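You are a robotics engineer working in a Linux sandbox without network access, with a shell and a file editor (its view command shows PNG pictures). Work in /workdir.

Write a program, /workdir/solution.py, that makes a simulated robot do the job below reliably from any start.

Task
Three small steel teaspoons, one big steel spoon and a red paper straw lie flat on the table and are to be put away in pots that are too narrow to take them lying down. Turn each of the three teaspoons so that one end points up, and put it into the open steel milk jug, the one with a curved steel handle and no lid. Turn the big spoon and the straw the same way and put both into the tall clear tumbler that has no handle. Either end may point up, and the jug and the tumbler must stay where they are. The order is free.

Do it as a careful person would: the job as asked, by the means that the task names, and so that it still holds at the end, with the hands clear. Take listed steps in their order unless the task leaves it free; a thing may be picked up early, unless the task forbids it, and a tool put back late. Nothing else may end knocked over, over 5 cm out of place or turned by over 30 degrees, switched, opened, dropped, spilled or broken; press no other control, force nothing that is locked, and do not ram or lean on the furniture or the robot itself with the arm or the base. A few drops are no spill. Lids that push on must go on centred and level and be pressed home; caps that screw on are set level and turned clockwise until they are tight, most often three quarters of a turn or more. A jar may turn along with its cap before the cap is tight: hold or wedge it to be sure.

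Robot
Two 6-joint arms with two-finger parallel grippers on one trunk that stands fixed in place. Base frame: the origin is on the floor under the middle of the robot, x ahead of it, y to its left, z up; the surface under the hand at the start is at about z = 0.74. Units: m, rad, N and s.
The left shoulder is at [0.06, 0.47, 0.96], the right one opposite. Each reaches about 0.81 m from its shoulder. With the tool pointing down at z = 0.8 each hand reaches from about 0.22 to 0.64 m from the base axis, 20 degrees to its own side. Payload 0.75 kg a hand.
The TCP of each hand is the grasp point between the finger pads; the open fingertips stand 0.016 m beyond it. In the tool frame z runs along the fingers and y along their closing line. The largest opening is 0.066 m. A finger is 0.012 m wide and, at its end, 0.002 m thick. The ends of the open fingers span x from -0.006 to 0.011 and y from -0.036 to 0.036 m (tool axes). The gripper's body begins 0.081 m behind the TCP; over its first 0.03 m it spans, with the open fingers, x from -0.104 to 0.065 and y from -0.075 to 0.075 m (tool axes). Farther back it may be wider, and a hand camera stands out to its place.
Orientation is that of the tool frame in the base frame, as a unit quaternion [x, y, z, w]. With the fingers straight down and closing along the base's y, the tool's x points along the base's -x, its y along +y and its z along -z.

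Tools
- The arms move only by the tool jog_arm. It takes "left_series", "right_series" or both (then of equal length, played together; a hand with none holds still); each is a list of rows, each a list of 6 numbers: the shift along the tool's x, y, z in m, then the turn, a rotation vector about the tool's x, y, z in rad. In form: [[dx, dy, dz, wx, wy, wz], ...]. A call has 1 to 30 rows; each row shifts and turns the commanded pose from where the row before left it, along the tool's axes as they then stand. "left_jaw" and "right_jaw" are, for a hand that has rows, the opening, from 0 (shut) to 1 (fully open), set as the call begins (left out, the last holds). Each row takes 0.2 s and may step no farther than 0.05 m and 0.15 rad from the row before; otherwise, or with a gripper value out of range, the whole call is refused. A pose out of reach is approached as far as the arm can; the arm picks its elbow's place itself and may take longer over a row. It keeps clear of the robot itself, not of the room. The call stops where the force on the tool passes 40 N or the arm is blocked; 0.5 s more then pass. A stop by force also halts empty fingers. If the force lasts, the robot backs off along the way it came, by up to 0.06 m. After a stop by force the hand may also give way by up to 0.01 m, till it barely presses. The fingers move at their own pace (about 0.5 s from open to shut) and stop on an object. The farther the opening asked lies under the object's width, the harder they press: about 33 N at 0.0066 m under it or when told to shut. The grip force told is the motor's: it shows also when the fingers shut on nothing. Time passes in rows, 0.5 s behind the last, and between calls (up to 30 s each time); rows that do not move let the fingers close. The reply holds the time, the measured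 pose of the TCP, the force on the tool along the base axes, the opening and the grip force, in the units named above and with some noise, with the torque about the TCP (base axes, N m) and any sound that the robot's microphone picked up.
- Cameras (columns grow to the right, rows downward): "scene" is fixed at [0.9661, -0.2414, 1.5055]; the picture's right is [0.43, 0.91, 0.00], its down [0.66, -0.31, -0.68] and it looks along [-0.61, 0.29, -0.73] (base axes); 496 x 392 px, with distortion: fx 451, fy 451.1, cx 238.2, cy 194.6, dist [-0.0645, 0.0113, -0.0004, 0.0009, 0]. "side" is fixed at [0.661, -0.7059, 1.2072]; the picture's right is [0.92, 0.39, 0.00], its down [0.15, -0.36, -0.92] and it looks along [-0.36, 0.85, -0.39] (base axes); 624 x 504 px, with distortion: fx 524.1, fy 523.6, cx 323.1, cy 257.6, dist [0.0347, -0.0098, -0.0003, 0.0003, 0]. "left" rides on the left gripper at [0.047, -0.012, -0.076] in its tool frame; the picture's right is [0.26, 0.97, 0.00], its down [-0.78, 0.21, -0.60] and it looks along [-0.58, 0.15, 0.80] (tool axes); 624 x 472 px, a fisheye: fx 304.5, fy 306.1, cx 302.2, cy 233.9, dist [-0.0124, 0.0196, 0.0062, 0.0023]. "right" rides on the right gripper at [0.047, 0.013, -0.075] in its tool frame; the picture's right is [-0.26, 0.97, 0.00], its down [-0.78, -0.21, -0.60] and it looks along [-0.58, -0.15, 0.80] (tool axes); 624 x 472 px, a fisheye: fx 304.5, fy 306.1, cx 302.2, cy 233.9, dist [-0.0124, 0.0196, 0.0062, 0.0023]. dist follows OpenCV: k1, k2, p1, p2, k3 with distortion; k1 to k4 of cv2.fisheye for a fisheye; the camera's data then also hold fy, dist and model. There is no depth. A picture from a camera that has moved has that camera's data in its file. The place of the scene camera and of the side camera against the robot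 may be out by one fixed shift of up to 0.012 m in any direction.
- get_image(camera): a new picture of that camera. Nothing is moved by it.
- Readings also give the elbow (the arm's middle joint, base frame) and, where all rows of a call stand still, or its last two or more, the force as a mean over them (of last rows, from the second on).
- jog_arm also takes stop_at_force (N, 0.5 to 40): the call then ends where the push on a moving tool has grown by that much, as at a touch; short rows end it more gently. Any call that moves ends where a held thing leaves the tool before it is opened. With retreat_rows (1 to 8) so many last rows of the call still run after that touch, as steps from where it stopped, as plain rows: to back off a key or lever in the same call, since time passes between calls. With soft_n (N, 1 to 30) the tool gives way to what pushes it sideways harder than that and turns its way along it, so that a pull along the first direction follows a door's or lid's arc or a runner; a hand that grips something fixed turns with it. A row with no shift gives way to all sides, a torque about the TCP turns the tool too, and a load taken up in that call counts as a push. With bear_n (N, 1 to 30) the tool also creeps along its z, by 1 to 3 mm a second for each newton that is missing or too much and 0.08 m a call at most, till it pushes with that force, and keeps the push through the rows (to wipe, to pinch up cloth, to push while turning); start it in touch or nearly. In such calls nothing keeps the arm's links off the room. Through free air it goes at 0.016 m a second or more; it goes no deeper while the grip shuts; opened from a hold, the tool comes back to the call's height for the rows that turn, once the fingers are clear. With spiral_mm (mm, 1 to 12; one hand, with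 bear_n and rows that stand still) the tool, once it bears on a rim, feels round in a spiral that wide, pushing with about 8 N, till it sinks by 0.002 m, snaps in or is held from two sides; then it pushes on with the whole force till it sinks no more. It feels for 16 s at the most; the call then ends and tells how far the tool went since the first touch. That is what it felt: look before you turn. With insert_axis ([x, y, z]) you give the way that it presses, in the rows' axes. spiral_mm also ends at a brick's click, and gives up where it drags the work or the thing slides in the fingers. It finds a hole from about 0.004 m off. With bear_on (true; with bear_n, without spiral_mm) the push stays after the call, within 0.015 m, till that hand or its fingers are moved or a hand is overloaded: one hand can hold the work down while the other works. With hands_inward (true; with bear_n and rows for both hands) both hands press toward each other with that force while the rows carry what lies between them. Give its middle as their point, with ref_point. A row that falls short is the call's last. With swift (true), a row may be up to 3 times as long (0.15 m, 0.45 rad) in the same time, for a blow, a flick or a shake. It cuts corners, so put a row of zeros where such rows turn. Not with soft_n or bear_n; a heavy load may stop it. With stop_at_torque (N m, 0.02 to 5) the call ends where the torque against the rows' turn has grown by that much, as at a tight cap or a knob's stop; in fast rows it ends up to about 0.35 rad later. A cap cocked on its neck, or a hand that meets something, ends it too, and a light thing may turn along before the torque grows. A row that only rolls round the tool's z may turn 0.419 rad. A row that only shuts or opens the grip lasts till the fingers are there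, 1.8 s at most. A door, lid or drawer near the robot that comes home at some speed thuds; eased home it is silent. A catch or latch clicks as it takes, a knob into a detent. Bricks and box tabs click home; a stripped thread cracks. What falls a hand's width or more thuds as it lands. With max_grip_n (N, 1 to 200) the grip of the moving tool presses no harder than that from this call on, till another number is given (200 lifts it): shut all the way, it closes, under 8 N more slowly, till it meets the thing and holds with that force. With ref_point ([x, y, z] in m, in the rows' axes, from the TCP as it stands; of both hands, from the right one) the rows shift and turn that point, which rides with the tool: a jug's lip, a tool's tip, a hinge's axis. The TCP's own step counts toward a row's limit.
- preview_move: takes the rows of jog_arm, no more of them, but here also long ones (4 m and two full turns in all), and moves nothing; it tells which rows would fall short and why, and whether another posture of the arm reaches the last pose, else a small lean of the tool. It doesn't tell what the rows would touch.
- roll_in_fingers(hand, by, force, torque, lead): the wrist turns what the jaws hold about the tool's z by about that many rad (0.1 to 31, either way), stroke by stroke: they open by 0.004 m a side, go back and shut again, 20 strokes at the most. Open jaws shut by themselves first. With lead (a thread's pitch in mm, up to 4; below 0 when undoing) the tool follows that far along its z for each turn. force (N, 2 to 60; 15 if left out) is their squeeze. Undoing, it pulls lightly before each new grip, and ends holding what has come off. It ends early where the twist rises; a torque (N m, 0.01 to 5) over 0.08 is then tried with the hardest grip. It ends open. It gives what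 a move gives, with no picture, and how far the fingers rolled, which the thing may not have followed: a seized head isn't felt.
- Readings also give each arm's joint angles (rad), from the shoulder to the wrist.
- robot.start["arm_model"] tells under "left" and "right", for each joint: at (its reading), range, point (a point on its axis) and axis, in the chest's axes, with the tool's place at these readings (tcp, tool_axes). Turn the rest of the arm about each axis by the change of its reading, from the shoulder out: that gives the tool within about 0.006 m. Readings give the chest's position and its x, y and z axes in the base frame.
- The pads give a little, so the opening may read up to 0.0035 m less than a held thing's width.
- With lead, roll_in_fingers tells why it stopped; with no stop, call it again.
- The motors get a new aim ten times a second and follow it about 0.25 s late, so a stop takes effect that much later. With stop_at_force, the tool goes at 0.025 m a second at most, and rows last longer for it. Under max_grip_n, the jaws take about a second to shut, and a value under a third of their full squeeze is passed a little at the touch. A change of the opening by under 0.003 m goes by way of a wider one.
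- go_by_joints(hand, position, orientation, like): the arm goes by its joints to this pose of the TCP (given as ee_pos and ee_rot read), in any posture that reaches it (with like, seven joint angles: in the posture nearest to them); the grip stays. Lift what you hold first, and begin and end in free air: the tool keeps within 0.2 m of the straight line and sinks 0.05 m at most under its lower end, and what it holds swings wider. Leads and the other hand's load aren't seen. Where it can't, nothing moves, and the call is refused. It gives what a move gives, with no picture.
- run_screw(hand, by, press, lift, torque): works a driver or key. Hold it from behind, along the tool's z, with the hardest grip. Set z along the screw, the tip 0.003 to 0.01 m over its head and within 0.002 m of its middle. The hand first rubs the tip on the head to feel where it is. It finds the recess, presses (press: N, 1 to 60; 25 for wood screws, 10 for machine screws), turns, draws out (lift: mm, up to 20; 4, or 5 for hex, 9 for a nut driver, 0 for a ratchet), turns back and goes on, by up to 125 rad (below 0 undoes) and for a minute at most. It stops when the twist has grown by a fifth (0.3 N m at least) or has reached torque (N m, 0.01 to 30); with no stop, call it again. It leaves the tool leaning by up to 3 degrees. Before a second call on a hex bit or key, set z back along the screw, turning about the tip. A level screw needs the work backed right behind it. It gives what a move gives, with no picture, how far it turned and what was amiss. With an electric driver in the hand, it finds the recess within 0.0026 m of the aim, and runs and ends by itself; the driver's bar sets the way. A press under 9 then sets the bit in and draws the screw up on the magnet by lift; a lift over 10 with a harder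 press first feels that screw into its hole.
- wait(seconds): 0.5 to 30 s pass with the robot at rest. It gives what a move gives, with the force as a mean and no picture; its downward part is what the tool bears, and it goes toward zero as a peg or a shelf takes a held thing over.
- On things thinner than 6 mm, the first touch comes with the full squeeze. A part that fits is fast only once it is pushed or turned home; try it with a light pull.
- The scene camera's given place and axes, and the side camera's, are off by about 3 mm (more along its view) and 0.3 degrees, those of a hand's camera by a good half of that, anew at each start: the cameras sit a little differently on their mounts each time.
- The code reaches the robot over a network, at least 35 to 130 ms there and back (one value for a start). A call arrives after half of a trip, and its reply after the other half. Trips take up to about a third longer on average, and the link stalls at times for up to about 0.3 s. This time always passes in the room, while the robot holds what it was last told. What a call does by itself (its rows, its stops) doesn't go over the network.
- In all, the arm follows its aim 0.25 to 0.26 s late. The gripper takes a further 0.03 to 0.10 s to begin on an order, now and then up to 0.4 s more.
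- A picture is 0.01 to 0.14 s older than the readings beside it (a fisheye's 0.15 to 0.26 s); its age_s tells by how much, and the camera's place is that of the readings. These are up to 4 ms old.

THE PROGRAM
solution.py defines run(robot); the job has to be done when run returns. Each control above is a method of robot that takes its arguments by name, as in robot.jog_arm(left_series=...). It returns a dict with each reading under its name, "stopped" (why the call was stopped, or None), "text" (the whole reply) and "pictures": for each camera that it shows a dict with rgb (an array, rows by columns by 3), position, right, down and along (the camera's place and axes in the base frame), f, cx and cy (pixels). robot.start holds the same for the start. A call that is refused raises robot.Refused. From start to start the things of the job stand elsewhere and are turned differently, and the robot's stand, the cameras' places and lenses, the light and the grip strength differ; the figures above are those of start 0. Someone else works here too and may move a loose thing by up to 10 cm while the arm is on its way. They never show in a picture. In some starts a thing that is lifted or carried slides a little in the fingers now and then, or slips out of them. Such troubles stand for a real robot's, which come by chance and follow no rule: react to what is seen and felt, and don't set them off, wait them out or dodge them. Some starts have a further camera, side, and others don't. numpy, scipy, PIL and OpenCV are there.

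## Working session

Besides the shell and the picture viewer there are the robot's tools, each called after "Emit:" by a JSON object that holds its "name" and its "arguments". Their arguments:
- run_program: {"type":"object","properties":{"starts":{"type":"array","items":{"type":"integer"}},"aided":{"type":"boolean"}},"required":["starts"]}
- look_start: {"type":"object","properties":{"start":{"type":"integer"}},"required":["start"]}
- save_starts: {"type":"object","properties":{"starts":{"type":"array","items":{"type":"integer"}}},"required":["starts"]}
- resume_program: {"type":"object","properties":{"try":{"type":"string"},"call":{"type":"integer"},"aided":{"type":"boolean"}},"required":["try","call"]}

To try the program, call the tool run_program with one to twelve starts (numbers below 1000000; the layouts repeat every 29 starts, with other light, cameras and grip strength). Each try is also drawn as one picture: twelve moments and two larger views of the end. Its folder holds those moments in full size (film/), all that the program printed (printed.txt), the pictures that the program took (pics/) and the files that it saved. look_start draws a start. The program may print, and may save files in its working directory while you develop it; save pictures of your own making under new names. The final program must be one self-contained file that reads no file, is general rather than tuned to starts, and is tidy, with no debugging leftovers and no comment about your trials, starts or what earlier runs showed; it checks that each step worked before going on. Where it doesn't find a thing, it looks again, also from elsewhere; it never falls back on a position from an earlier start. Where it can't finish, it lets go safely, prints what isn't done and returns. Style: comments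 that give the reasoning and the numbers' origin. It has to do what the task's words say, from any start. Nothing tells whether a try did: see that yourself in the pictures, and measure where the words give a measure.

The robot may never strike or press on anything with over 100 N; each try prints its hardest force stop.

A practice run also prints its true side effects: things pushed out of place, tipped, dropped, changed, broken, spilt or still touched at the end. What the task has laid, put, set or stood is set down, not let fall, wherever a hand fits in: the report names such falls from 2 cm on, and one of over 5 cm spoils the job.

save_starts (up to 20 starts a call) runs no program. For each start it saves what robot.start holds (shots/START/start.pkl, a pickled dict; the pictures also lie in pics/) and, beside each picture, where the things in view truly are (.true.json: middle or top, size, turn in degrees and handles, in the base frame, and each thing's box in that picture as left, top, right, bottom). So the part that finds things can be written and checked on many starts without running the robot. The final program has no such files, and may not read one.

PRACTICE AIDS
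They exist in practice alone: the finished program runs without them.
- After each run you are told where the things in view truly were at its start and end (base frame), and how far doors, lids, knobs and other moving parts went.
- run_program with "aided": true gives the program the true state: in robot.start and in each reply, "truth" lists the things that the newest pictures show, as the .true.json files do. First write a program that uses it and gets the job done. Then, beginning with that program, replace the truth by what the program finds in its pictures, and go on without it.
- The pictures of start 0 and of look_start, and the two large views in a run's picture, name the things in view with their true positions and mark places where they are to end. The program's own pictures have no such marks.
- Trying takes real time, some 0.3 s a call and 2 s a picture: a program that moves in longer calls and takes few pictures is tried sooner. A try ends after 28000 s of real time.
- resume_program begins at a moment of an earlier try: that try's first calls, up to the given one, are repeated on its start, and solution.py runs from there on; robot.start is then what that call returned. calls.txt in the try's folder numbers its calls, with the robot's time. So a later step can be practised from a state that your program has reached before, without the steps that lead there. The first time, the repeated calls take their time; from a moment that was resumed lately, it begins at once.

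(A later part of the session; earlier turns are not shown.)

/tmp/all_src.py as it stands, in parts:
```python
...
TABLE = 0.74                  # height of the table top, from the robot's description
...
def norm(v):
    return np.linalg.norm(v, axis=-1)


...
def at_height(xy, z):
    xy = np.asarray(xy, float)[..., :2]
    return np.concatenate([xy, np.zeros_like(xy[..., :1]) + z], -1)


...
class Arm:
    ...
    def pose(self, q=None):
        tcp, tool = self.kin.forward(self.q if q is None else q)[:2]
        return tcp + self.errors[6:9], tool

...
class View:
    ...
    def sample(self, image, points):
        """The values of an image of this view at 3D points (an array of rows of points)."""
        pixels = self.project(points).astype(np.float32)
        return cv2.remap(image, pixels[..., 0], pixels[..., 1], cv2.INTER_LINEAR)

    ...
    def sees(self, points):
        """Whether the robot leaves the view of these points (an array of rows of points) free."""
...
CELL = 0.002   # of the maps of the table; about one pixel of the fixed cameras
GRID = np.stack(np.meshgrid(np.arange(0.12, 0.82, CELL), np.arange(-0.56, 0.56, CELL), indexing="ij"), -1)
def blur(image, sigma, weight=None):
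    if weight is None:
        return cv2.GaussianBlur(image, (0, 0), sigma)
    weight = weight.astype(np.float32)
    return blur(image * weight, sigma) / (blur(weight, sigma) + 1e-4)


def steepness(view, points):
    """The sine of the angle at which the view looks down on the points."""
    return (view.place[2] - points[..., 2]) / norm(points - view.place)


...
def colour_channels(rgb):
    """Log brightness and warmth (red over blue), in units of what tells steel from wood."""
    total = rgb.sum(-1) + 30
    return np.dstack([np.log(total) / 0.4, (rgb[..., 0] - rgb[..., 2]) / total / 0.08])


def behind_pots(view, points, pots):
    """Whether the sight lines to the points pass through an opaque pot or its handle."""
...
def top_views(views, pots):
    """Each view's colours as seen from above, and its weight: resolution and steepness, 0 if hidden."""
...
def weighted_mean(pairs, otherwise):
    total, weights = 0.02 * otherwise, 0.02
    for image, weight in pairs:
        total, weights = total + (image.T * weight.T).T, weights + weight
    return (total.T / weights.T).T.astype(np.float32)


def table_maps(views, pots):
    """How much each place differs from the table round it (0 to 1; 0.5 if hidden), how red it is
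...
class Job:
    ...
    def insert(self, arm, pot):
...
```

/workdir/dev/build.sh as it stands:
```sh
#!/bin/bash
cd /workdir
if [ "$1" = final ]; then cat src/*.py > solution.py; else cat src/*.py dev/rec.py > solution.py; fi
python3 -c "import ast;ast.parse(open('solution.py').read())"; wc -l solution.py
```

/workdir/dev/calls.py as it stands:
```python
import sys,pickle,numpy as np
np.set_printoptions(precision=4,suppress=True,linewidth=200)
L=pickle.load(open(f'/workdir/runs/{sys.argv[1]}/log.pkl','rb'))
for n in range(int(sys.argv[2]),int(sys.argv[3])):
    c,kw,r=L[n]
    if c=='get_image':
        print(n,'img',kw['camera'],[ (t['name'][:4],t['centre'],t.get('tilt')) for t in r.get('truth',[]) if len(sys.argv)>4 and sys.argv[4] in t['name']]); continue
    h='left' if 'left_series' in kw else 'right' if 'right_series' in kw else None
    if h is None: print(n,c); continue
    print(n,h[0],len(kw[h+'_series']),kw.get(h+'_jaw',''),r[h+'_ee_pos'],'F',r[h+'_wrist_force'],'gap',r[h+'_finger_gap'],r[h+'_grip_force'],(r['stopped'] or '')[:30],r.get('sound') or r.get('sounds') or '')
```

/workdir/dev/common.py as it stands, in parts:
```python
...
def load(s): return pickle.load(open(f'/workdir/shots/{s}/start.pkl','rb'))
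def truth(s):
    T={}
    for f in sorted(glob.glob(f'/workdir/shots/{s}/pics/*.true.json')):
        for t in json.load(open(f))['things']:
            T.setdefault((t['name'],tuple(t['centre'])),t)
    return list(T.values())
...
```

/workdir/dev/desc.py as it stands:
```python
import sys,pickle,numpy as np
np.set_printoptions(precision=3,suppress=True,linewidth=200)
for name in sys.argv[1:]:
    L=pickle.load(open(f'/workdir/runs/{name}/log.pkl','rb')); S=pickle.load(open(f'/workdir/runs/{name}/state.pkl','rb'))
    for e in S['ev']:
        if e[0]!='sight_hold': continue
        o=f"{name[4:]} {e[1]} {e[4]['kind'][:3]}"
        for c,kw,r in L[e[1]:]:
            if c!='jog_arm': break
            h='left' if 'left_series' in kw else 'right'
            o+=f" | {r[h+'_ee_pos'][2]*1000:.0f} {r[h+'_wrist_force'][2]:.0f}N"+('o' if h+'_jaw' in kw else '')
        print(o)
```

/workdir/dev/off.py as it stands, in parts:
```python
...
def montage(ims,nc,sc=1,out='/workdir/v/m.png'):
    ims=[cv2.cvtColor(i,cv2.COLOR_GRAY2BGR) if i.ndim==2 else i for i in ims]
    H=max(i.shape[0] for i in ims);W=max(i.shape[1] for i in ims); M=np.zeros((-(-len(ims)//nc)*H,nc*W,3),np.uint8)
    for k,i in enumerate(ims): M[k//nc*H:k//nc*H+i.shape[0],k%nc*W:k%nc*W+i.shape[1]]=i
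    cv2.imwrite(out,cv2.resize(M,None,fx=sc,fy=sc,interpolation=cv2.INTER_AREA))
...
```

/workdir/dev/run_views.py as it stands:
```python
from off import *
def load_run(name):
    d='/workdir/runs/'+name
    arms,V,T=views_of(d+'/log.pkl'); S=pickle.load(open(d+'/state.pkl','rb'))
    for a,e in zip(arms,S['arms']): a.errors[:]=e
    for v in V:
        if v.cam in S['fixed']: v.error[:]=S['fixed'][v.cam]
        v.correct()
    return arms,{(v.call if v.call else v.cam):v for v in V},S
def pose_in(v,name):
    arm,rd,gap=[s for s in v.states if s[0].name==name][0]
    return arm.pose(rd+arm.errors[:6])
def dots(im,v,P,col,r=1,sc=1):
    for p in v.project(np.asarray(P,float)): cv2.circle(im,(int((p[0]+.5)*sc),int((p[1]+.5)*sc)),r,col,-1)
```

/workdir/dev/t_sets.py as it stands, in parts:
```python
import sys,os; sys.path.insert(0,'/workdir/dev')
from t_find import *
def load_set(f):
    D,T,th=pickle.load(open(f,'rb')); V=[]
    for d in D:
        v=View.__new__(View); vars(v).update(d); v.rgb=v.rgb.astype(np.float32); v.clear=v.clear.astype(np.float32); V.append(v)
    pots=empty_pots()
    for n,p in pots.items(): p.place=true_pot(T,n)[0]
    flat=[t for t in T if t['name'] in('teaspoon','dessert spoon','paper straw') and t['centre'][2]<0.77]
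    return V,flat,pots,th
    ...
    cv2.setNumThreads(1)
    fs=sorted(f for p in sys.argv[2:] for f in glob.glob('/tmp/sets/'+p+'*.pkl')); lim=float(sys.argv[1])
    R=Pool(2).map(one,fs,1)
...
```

View /workdir/v/m.png

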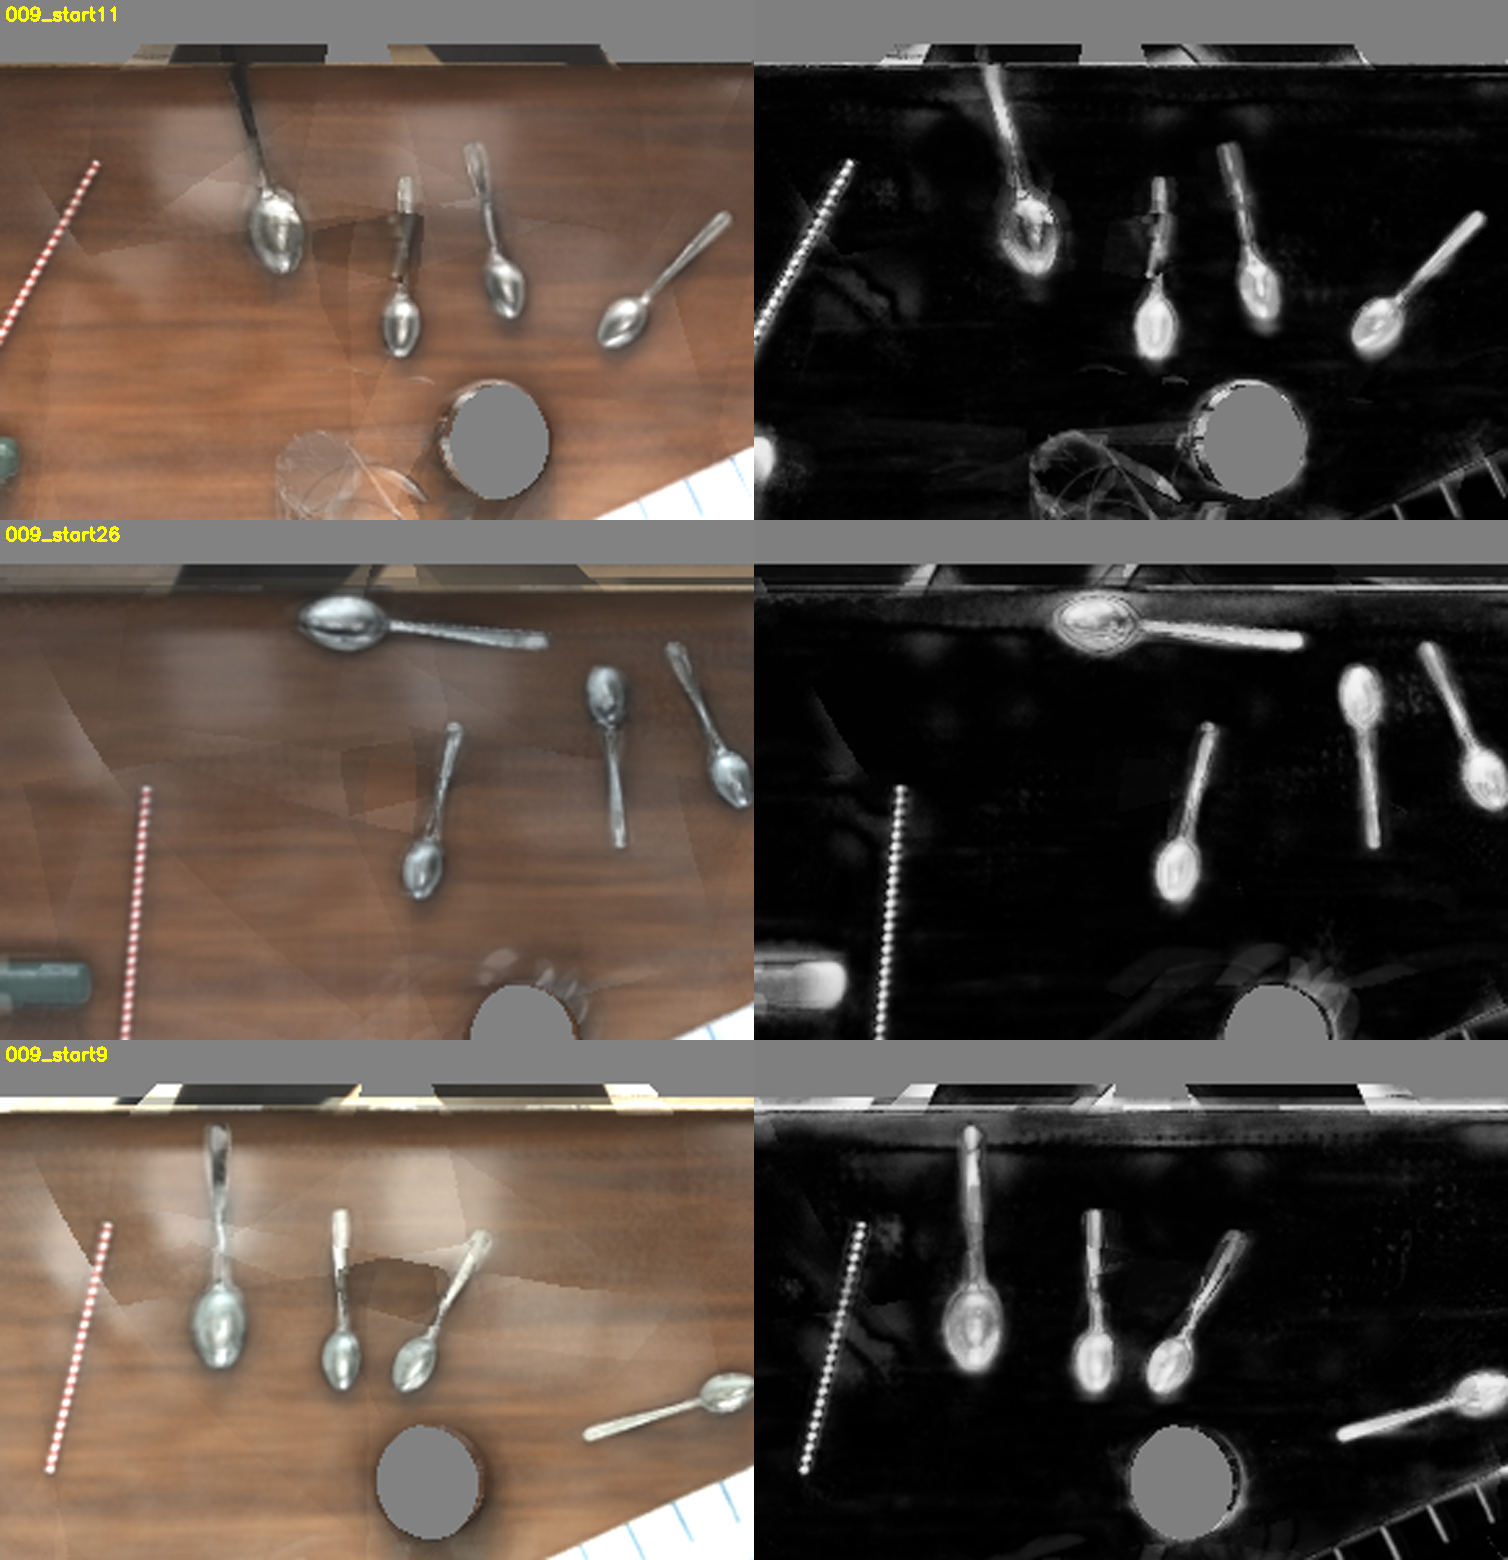

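```bash
cd /workdir; export OMP_NUM_THREADS=1; grep -n -E "plan_pick|SETBACK|sight_from" runs/009_start26/out.txt | cut -c1-160 | head -50; python3 dev/desc.py 009_start0 009_start9 009_start26 009_start11 008_start6
python3 - <<'E'
import sys; sys.path.insert(0,'dev')
import common,numpy as np
for s in range(29):
    T=common.truth(s); o=''
    for t in T:
        L={'teaspoon':.14,'dessert spoon':.189,'paper straw':.197}.get(t['name'])
        if L:
            m=t['centre'][0]-abs(np.cos(np.radians(t['yaw'])))*L/2
            if m<0.215: o+=f" {t['name'][0]} ({t['centre'][0]:.3f},{t['centre'][1]:.2f}) {t['yaw']:.0f} min {m:.3f};"
    if o: print(s,o)
E
```

```text
6:45 45 plan_pick <plan 3.6 left [0.004 0.    0.    0.   ] False>
8:47 49 Job.sight_from_above True
12:62 62 plan_pick <plan 1.5 left [-0.05   0.279  0.     0.   ] True>
14:63 65 Job.sight_from_above True
23:89 89 plan_pick <plan 1.9 left [-0.05  0.14  0.    0.  ] True>
25:91 93 Job.sight_from_above True
28:100 102 Job.insert SETBACK the left arm stopped: stopped in row 1 (left hand): the held thing left the tool; the commanded pose is now the measured one
33:146 146 plan_pick <plan 2.7 left [-0.05   0.419  0.     0.   ] True>
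35:148 150 Job.sight_from_above True
44:173 173 plan_pick <plan 1.5 left [-0.05   0.279  0.     0.   ] True>
46:174 176 Job.sight_from_above True
55:199 199 plan_pick <plan 7.7 left [ 0.005 -0.175  3.142  0.419] False>
57:200 202 Job.sight_from_above True
58:202 202 plan_pick <plan 7.8 left [-0.013 -0.175  3.142  0.419] False>
60:203 205 Job.sight_from_above SETBACK the big spoon isn't where it was
65:247 247 plan_pick <plan 0.7 right [0.055 0.    3.142 0.   ] True>
67:248 250 Job.sight_from_above True
76:273 273 plan_pick <plan 7.9 left [-0.013 -0.175  3.142  0.419] False>
78:275 277 Job.sight_from_above True
79:277 277 plan_pick <plan 8.5 left [-0.031  0.175  0.    -0.419] False>
81:278 280 Job.sight_from_above True
82:280 280 plan_pick <plan 9.0 left [-0.048  0.175  0.    -0.419] False>
84:281 283 Job.sight_from_above True
85:283 283 plan_pick <plan 9.5 left [-0.066  0.175  0.    -0.419] False>
87:284 286 Job.sight_from_above True
88:286 292 Job.pick SETBACK the fingers closed on no big spoon
89:295 295 plan_pick <plan 9.5 left [-0.066  0.175  0.    -0.419] False>
91:296 298 Job.sight_from_above True
start0 64 tea | 1014 -1N | 992 6N | 900 3N | 873 6N | 874 6No | 1008 -8N
start0 92 tea | 1013 0N | 989 4N | 901 5N | 874 4N | 874 4No | 1005 -6N
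start0 137 tea | 1013 -0N | 989 5N | 902 5N | 889 -2N | 888 -2No | 923 -8N
start0 318 str | 1050 4N | 1028 6N | 930 5N | 903 7N | 903 -0No | 1036 -8N
start9 63 tea | 1010 -1N | 987 5N | 898 5N | 869 8N | 868 -0No | 1006 -9N
start9 89 tea | 1010 -0N | 990 6N | 901 6N | 872 6N | 872 1No | 1008 -8N
start9 158 tea | 1008 6N | 984 6N | 897 7N | 874 7N | 874 0No | 1006 -8N
start9 226 big | 1009 6N | 986 5N | 900 6N | 876 6N | 877 5No | 1006 -10N
start9 252 str | 1042 0N | 1018 7N | 949 16N | 915 20N | 884 3No | 1024 -10N
start26 80 tea | 1022 -2N | 999 5N | 910 5N | 886 5N | 885 4No | 1017 -8N
start26 164 tea | 1018 -1N | 995 4N | 909 5N | 884 5N | 882 5No | 1014 -8N
start26 190 tea | 1020 5N | 996 5N | 925 12N | 924 32N | 872 5No | 1002 -8N
start26 264 str | 1046 -6N | 1026 6N | 934 4N | 906 4N | 905 4No | 1043 -8N
start11 63 tea | 1024 0N | 1001 4N | 911 5N | 883 6N | 882 5No | 1023 -8N
start11 89 tea | 1025 -8N | 1002 5N | 916 5N | 888 5N | 887 4No | 1026 -8N
start11 262 str | 1046 -9N | 1028 6N | 932 5N | 909 6N | 909 -0No | 1052 -8N
start6 64 tea | 999 -2N | 994 -1N | 903 5N | 872 4N
start6 93 tea | 1021 -2N | 1016 -2N | 920 5N | 891 6N
start6 172 tea | 1014 5N | 1001 3N | 1004 1N | 912 5N | 880 4N
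start6 202 big | 1023 1N | 1019 1N | 920 4N | 887 5N
start6 231 str | 1022 -4N | 1032 -8N | 946 8N | 915 4N
1  d (0.289,-0.19) -2 min 0.195;
5  t (0.259,0.10) 0 min 0.189; t (0.237,0.19) -38 min 0.182; d (0.274,-0.09) -154 min 0.189; p (0.290,-0.23) 24 min 0.200;
9  d (0.278,-0.13) 0 min 0.184;
11  d (0.242,-0.10) 14 min 0.150;
12  t (0.232,0.22) -116 min 0.201;
15  p (0.288,-0.14) -13 min 0.192;
17  d (0.287,-0.10) 1 min 0.193;
21  d (0.284,-0.01) -4 min 0.190;
23  t (0.265,0.27) -13 min 0.197; d (0.307,-0.05) 1 min 0.213; p (0.307,-0.23) 169 min 0.210;
24  d (0.293,-0.14) -32 min 0.213;
26  t (0.277,0.24) 24 min 0.213; d (0.205,0.03) -94 min 0.198;
27  d (0.214,-0.12) 73 min 0.186;
28  d (0.309,-0.10) 179 min 0.215;
```

```bash
cd /workdir; export OMP_NUM_THREADS=1; python3 dev/calls.py 009_start26 284 299 dessert; sed -n 86,100p runs/009_start26/out.txt | cut -c1-200; python3 - <<'E'
import sys; sys.path.insert(0,'dev')
from run_views import *
arms,V,S=load_run('009_start26')
import pickle
L=pickle.load(open('runs/009_start26/log.pkl','rb'))
for n,name,aim,rd,drag,trim,cmd in S['post']:
    if 286<n<=292:
        a=arms[name!='left']; 
        p,R=a.pose(rd+a.errors[:6]); g,Rg=a.pose(aim+a.errors[:6])
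        gap=L[n-1][2][name+'_finger_gap']
        print(n,'tips',p+R@[0,gap/2,.016],p+R@[0,-gap/2,.016],'goal',g+Rg@[0,0,.016],gap)
E
```

```text
284 wait
285 img left [('dess', [0.205, 0.025, 0.749], 0)]
286 l 1 0.42424242424242425 [0.2127, 0.0901, 0.9013] F [2.4, -3.0, -6.4] gap 0.0277 0.3  
287 l 7  [0.2124, 0.0876, 0.8034] F [0.8, -1.9, 5.3] gap 0.0277 0.0  
288 l 9  [0.2129, 0.0909, 0.7658] F [-1.5, 4.4, 15.6] gap 0.0267 0.0  
289 l 1 0.24242424242424243 [0.2141, 0.0906, 0.7632] F [-0.3, 5.0, 15.5] gap 0.0145 0.1  
290 l 1  [0.2141, 0.0903, 0.7636] F [-5.0, 5.7, -0.9] gap 0.0156 0.0  
291 l 2 0.0 [0.2148, 0.0894, 0.7643] F [-4.7, 5.0, 0.4] gap 0.0 21.6  
292 l 2 0.3333333333333333 [0.2139, 0.0892, 0.7647] F [-2.4, 4.2, 2.0] gap 0.0212 0.1  
293 l 10  [0.2155, 0.0881, 0.8896] F [1.2, -0.7, -9.0] gap 0.0218 0.0  
294 go_by_joints
295 l 1 1.0 [0.213, 0.0924, 0.9003] F [8.8, -12.7, -3.9] gap 0.0657 0.0  
296 wait
297 img left [('dess', [0.204, 0.025, 0.749], 0)]
298 l 12 1.0 [0.3323, 0.1233, 1.0282] F [-15.3, 16.2, -6.9] gap 0.0657 0.1  
286 286 find_things [<big spoon [0.203 0.021] 268 s0.51>]
284 286 Job.sight_from_above True
286 292 Job.pick SETBACK the fingers closed on no big spoon
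295 295 plan_pick <plan 9.5 left [-0.066  0.175  0.    -0.419] False>
298 298 find_things [<big spoon [0.202 0.02 ] 268 s0.53>]
296 298 Job.sight_from_above True
339 339 fit_rim [0.228 [0.518 0.104] 5.506]
339 339 fit_rim [0.188 [ 0.557 -0.037] 0.000]
339 339 find_things [<big spoon [0.203 0.025] 266 s0.42>]
298 339 Job.survey None
381 381 fit_rim [0.202 [0.519 0.102] 5.413]
381 381 fit_rim [0.181 [ 0.557 -0.039] 0.000]
381 381 find_things [<big spoon [0.203 0.026] 266 s0.44>]
339 381 Job.survey None
424 424 fit_rim [0.185 [0.519 0.103] 5.319]
287 tips [0.218 0.085 0.876] [0.193 0.086 0.887] goal [0.205 0.087 0.882] 0.0277
288 tips [0.218 0.083 0.778] [0.193 0.084 0.789] goal [0.205 0.087 0.782] 0.0277
289 tips [0.219 0.087 0.741] [0.194 0.087 0.752] goal [0.205 0.087 0.741] 0.0267
290 tips [0.214 0.087 0.741] [0.201 0.087 0.747] goal [0.205 0.087 0.738] 0.0145
291 tips [0.215 0.087 0.741] [0.2   0.087 0.747] goal [0.207 0.087 0.744] 0.0156
292 tips [0.208 0.086 0.745] [0.208 0.086 0.745] goal [0.207 0.087 0.744] 0.0
```

```bash
cd /workdir; export OMP_NUM_THREADS=1; cat dev/off.py; dev/build.sh; time timeout 550 python3 dev/t_sets.py 0.42 S; time timeout 300 python3 dev/t_sets.py 0.42 C
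```

```text
"""offline helpers: rebuild views from a log"""
import sys,glob,pickle,numpy as np,cv2,time
src=''.join(open(f).read() for f in sorted(glob.glob('/workdir/src/*.py')))
exec(compile(src,'/tmp/all_src.py','exec')); open('/tmp/all_src.py','w').write(src)
np.set_printoptions(precision=3,suppress=True,linewidth=200)
class Fake:
    def __init__(s,start): s.start=start
def views_of(path,upto=None):
    L=pickle.load(open(path,'rb')); S=L[0][2]; arms=[Arm(Fake(S),h) for h in('left','right')]; by={a.name:a for a in arms}
    V=[]; T={}; fixed={}
    def add(r,n):
        for c,p in r['pictures'].items():
            v=View(p,arms,by.get(c),np.zeros(6) if c in by else fixed.setdefault(c,np.zeros(6))); v.cam=c; v.call=n; v.truth=r.get('truth'); V.append(v)
        for t in r.get('truth',[]): T.setdefault((t['name'],tuple(t['centre'])),t)
    add(S,0)
    for n,(c,kw,r) in enumerate(L[1:upto],1):
        if c=='get_image': add(r,n)
        elif 'left_ee_pos' in r:
            for a in arms: a.note(r)
    return arms,V,list(T.values())
def bgr(v): return np.clip(v.rgb[:,:,::-1],0,255).astype(np.uint8).copy()
def montage(ims,nc,sc=1,out='/workdir/v/m.png'):
    ims=[cv2.cvtColor(i,cv2.COLOR_GRAY2BGR) if i.ndim==2 else i for i in ims]
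    H=max(i.shape[0] for i in ims);W=max(i.shape[1] for i in ims); M=np.zeros((-(-len(ims)//nc)*H,nc*W,3),np.uint8)
    for k,i in enumerate(ims): M[k//nc*H:k//nc*H+i.shape[0],k%nc*W:k%nc*W+i.shape[1]]=i
    cv2.imwrite(out,cv2.resize(M,None,fx=sc,fy=sc,interpolation=cv2.INTER_AREA))
def label(im,t): cv2.putText(im,str(t),(5,20),0,0.6,(0,255,255),2); return im
def load_cal(s):
    d=f"/workdir/runs/005_start{s}" if isinstance(s,int) else "/workdir/runs/"+s
    arms,V,T=views_of(d+"/log.pkl",None if d.split("/")[-1][:3] in("005","007") else 45)
    ea,ev=pickle.load(open(d+"/cal.pkl",'rb'))
    for a,e in zip(arms,ea): a.errors[:]=e
    for v,e in zip(V,ev): v.error[:]=e
    for v in V: v.correct()
    return arms,V,T
1507 solution.py
S_005_start10_0 t54/19 t56/20 t52/19 b40/35 s47/27 Xt18 [ 0.52 -0.42]
S_005_start11_0 t61/16 t61/19 t58/0 b26/26 s64/19 Xt23 [ 0.46 -0.34]
S_005_start13_0 t71/22 t63/20 t65/20 b40/34 s59/22 Xt21 [ 0.53 -0.46]
S_005_start16_0 t66/20 t60/22 t67/19 b52/33 s47/11 Xt23 [ 0.18 -0.26]
S_005_start1_0 t55/19 t46/22 t47/17 b40/24 s40/23 Xt22 [ 0.52 -0.52]
S_005_start21_0 t49/26 t49/17 t60/17 b45/24 s61/23 Xt24 [0.17 0.26]
S_005_start22_0 t62/18 t60/21 t69/18 b55/28 s59/18 Xt23 [ 0.52 -0.36]
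S_005_start25_0 t64/20 t62/19 t71/22 b50/31 s59/22 Xt25 [0.17 0.26]
S_005_start27_0 t57/20 t58/19 t61/21 b40/21 s67/24 Xt32 [0.17 0.14]
S_005_start5_0 t49/20 t52/27 t43/21 b45/30 s49/22 Xt25 [ 0.47 -0.46]
S_005_start6_0 t59/21 t63/18 t63/17 b51/33 s52/14 Xt24 [ 0.53 -0.46]
S_005_start7_0 t62/21 t55/18 t61/21 b39/23 s50/14 Xt23 [ 0.52 -0.52]
S_007_start13_0 t71/23 t53/19 t69/20 b38/32 s56/24 Xt19 [ 0.53 -0.45]
S_008_start6_0 t36/16 t66/19 t64/23 b55/33 s54/15 Xt21 [ 0.53 -0.44]
S_009_start0_0 t45/18 t55/18 t59/19 b33/32 s57/17 Xt18 [ 0.52 -0.35]
S_009_start11_0 t39/16 t39/14 t56/14 b25/21 s65/22 Xt23 [ 0.47 -0.44]
S_009_start26_0 t52/18 t55/21 t56/27 b44/23 s61/16 Xt23 [ 0.48 -0.4 ]
S_009_start9_0 t55/18 t44/17 t62/19 b42/28 s49/23 Xt22 [ 0.17 -0.23]
19 true [0.248 0.389 0.48  0.555] margin [0.001 0.064 0.24  0.37 ] false [0.226 0.248 0.324] t 16.9 err [-0.3 -0.1  0.1] [3.8 3.1 0.8]
C_008_start6_188 b50/42 Xb15 [ 0.47 -0.01]
C_009_start0_190 b28/34 Xb16 [ 0.42 -0.02]
C_009_start0_201 b34/39 Xb16 [ 0.4  -0.24]
C_009_start0_204 b25/31 Xb16 [ 0.4  -0.07]
C_009_start0_259 b0/27 Xt22 [ 0.26 -0.14]
C_009_start0_330 b0/29 Xt19 [ 0.27 -0.15]
C_009_start0_376 b23/31 Xt16 [ 0.43 -0.09]
C_009_start0_493 b48/36 Xb17 [ 0.48 -0.11]
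C_009_start11_144 t20/15 Xt13 [ 0.29 -0.06]
C_009_start11_190 t25/15 Xt15 [ 0.28 -0.06]
C_009_start11_278 t15/13 Xt16 [ 0.28 -0.06]
C_009_start11_324 t23/15 Xt15 [ 0.28 -0.07]
C_009_start11_370 t27/15 Xb15 [0.3  0.02]
C_009_start11_414 t23/15 Xt16 [ 0.28 -0.07]
C_009_start26_202 b40/25 Xt19 [0.17 0.09]
C_009_start26_205 b31/31 Xt20 [0.17 0.1 ]
C_009_start26_277 b35/31 Xt20 [0.17 0.1 ]
C_009_start26_280 b47/40 Xt14 [ 0.26 -0.09]
C_009_start26_283 b47/42 Xt15 [ 0.25 -0.02]
C_009_start26_286 b51/50 Xt16 [ 0.24 -0.  ]
C_009_start26_298 b53/53 Xb15 [ 0.25 -0.01]
C_009_start9_212 b42/38 s0/15 Xb16 [ 0.32 -0.07]
50 true [0.    0.174 0.343 0.563] margin [-0.286 -0.076  0.054  0.239] false [0.157 0.192 0.224] t 2.3 err [0.  0.1 0.3] [3.9 2.9 1.5]
real	2m49.608s
user	4m58.886s
sys	0m21.543s

real	0m59.798s
user	1m51.567s
sys	0m4.034s
```

```bash
cd /workdir; export OMP_NUM_THREADS=1; cat > dev/t_edge.py <<'E'
import sys; sys.path.insert(0,'/workdir/dev')
from t_sets import *
def edges(V,pots,h,k):
    points=at_height(GRID,TABLE+h); pairs=[]
    for view in V:
        slope=steepness(view,points); seen=view.sees(points)&(slope>0.3)&~behind_pots(view,points,pots)
        w=seen*slope**2*view.focal[0]/norm(points-view.place)/1000
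        ch=view.sample(colour_channels(blur(view.rgb,0.6)).astype(np.float32),points)
        d,a=np.gradient(ch,axis=(0,1))
        dbl=np.dstack([(d*d-a*a).sum(-1),(2*d*a).sum(-1)]); m=(d*d+a*a).sum(-1)
        pairs.append((dbl/(m+k*k)[...,None],w))
    return weighted_mean(pairs,0.0)
ims=[]
for n in sys.argv[1:]:
    V,T,pots,th=load_set('/tmp/sets/'+n+'.pkl')
    t=[t for t in T if t['name']=='dessert spoon'][0] if 'start11_' not in n or n[0]!='C' else dict(centre=th['place'] if th else [.33,0])
    i,j=((np.array(t['centre'][:2])-GRID[0,0])/CELL).astype(int); i=max(i,60); sl=np.s_[i-60:i+60,j-60:j+60]
    odd=table_maps(V,[pots['jug']])[0]; col=weighted_mean(list(top_views(V,[pots['jug']])),100.)
    e=edges(V,[pots['jug']],0.008,0.2)
    hsv=np.dstack([(np.arctan2(e[...,1],e[...,0])%(2*np.pi))*90/np.pi,0*odd+200,np.clip(norm(e)*300,0,255)]).astype(np.uint8)
    R=lambda x:cv2.resize(x[sl],None,fx=2.2,fy=2.2,interpolation=cv2.INTER_CUBIC)
    ims+=[R(np.clip(col[:,:,::-1]*1.3,0,255).astype(np.uint8)),R((odd*255).astype(np.uint8)),R(cv2.cvtColor(hsv,cv2.COLOR_HSV2BGR))]
montage(ims,6)
E
timeout 300 python3 dev/t_edge.py S_009_start11_0 S_009_start0_0 S_005_start13_0 S_005_start27_0 C_009_start0_201 C_009_start0_259 C_009_start11_144 C_009_start26_205
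```

```text
(no output)
```

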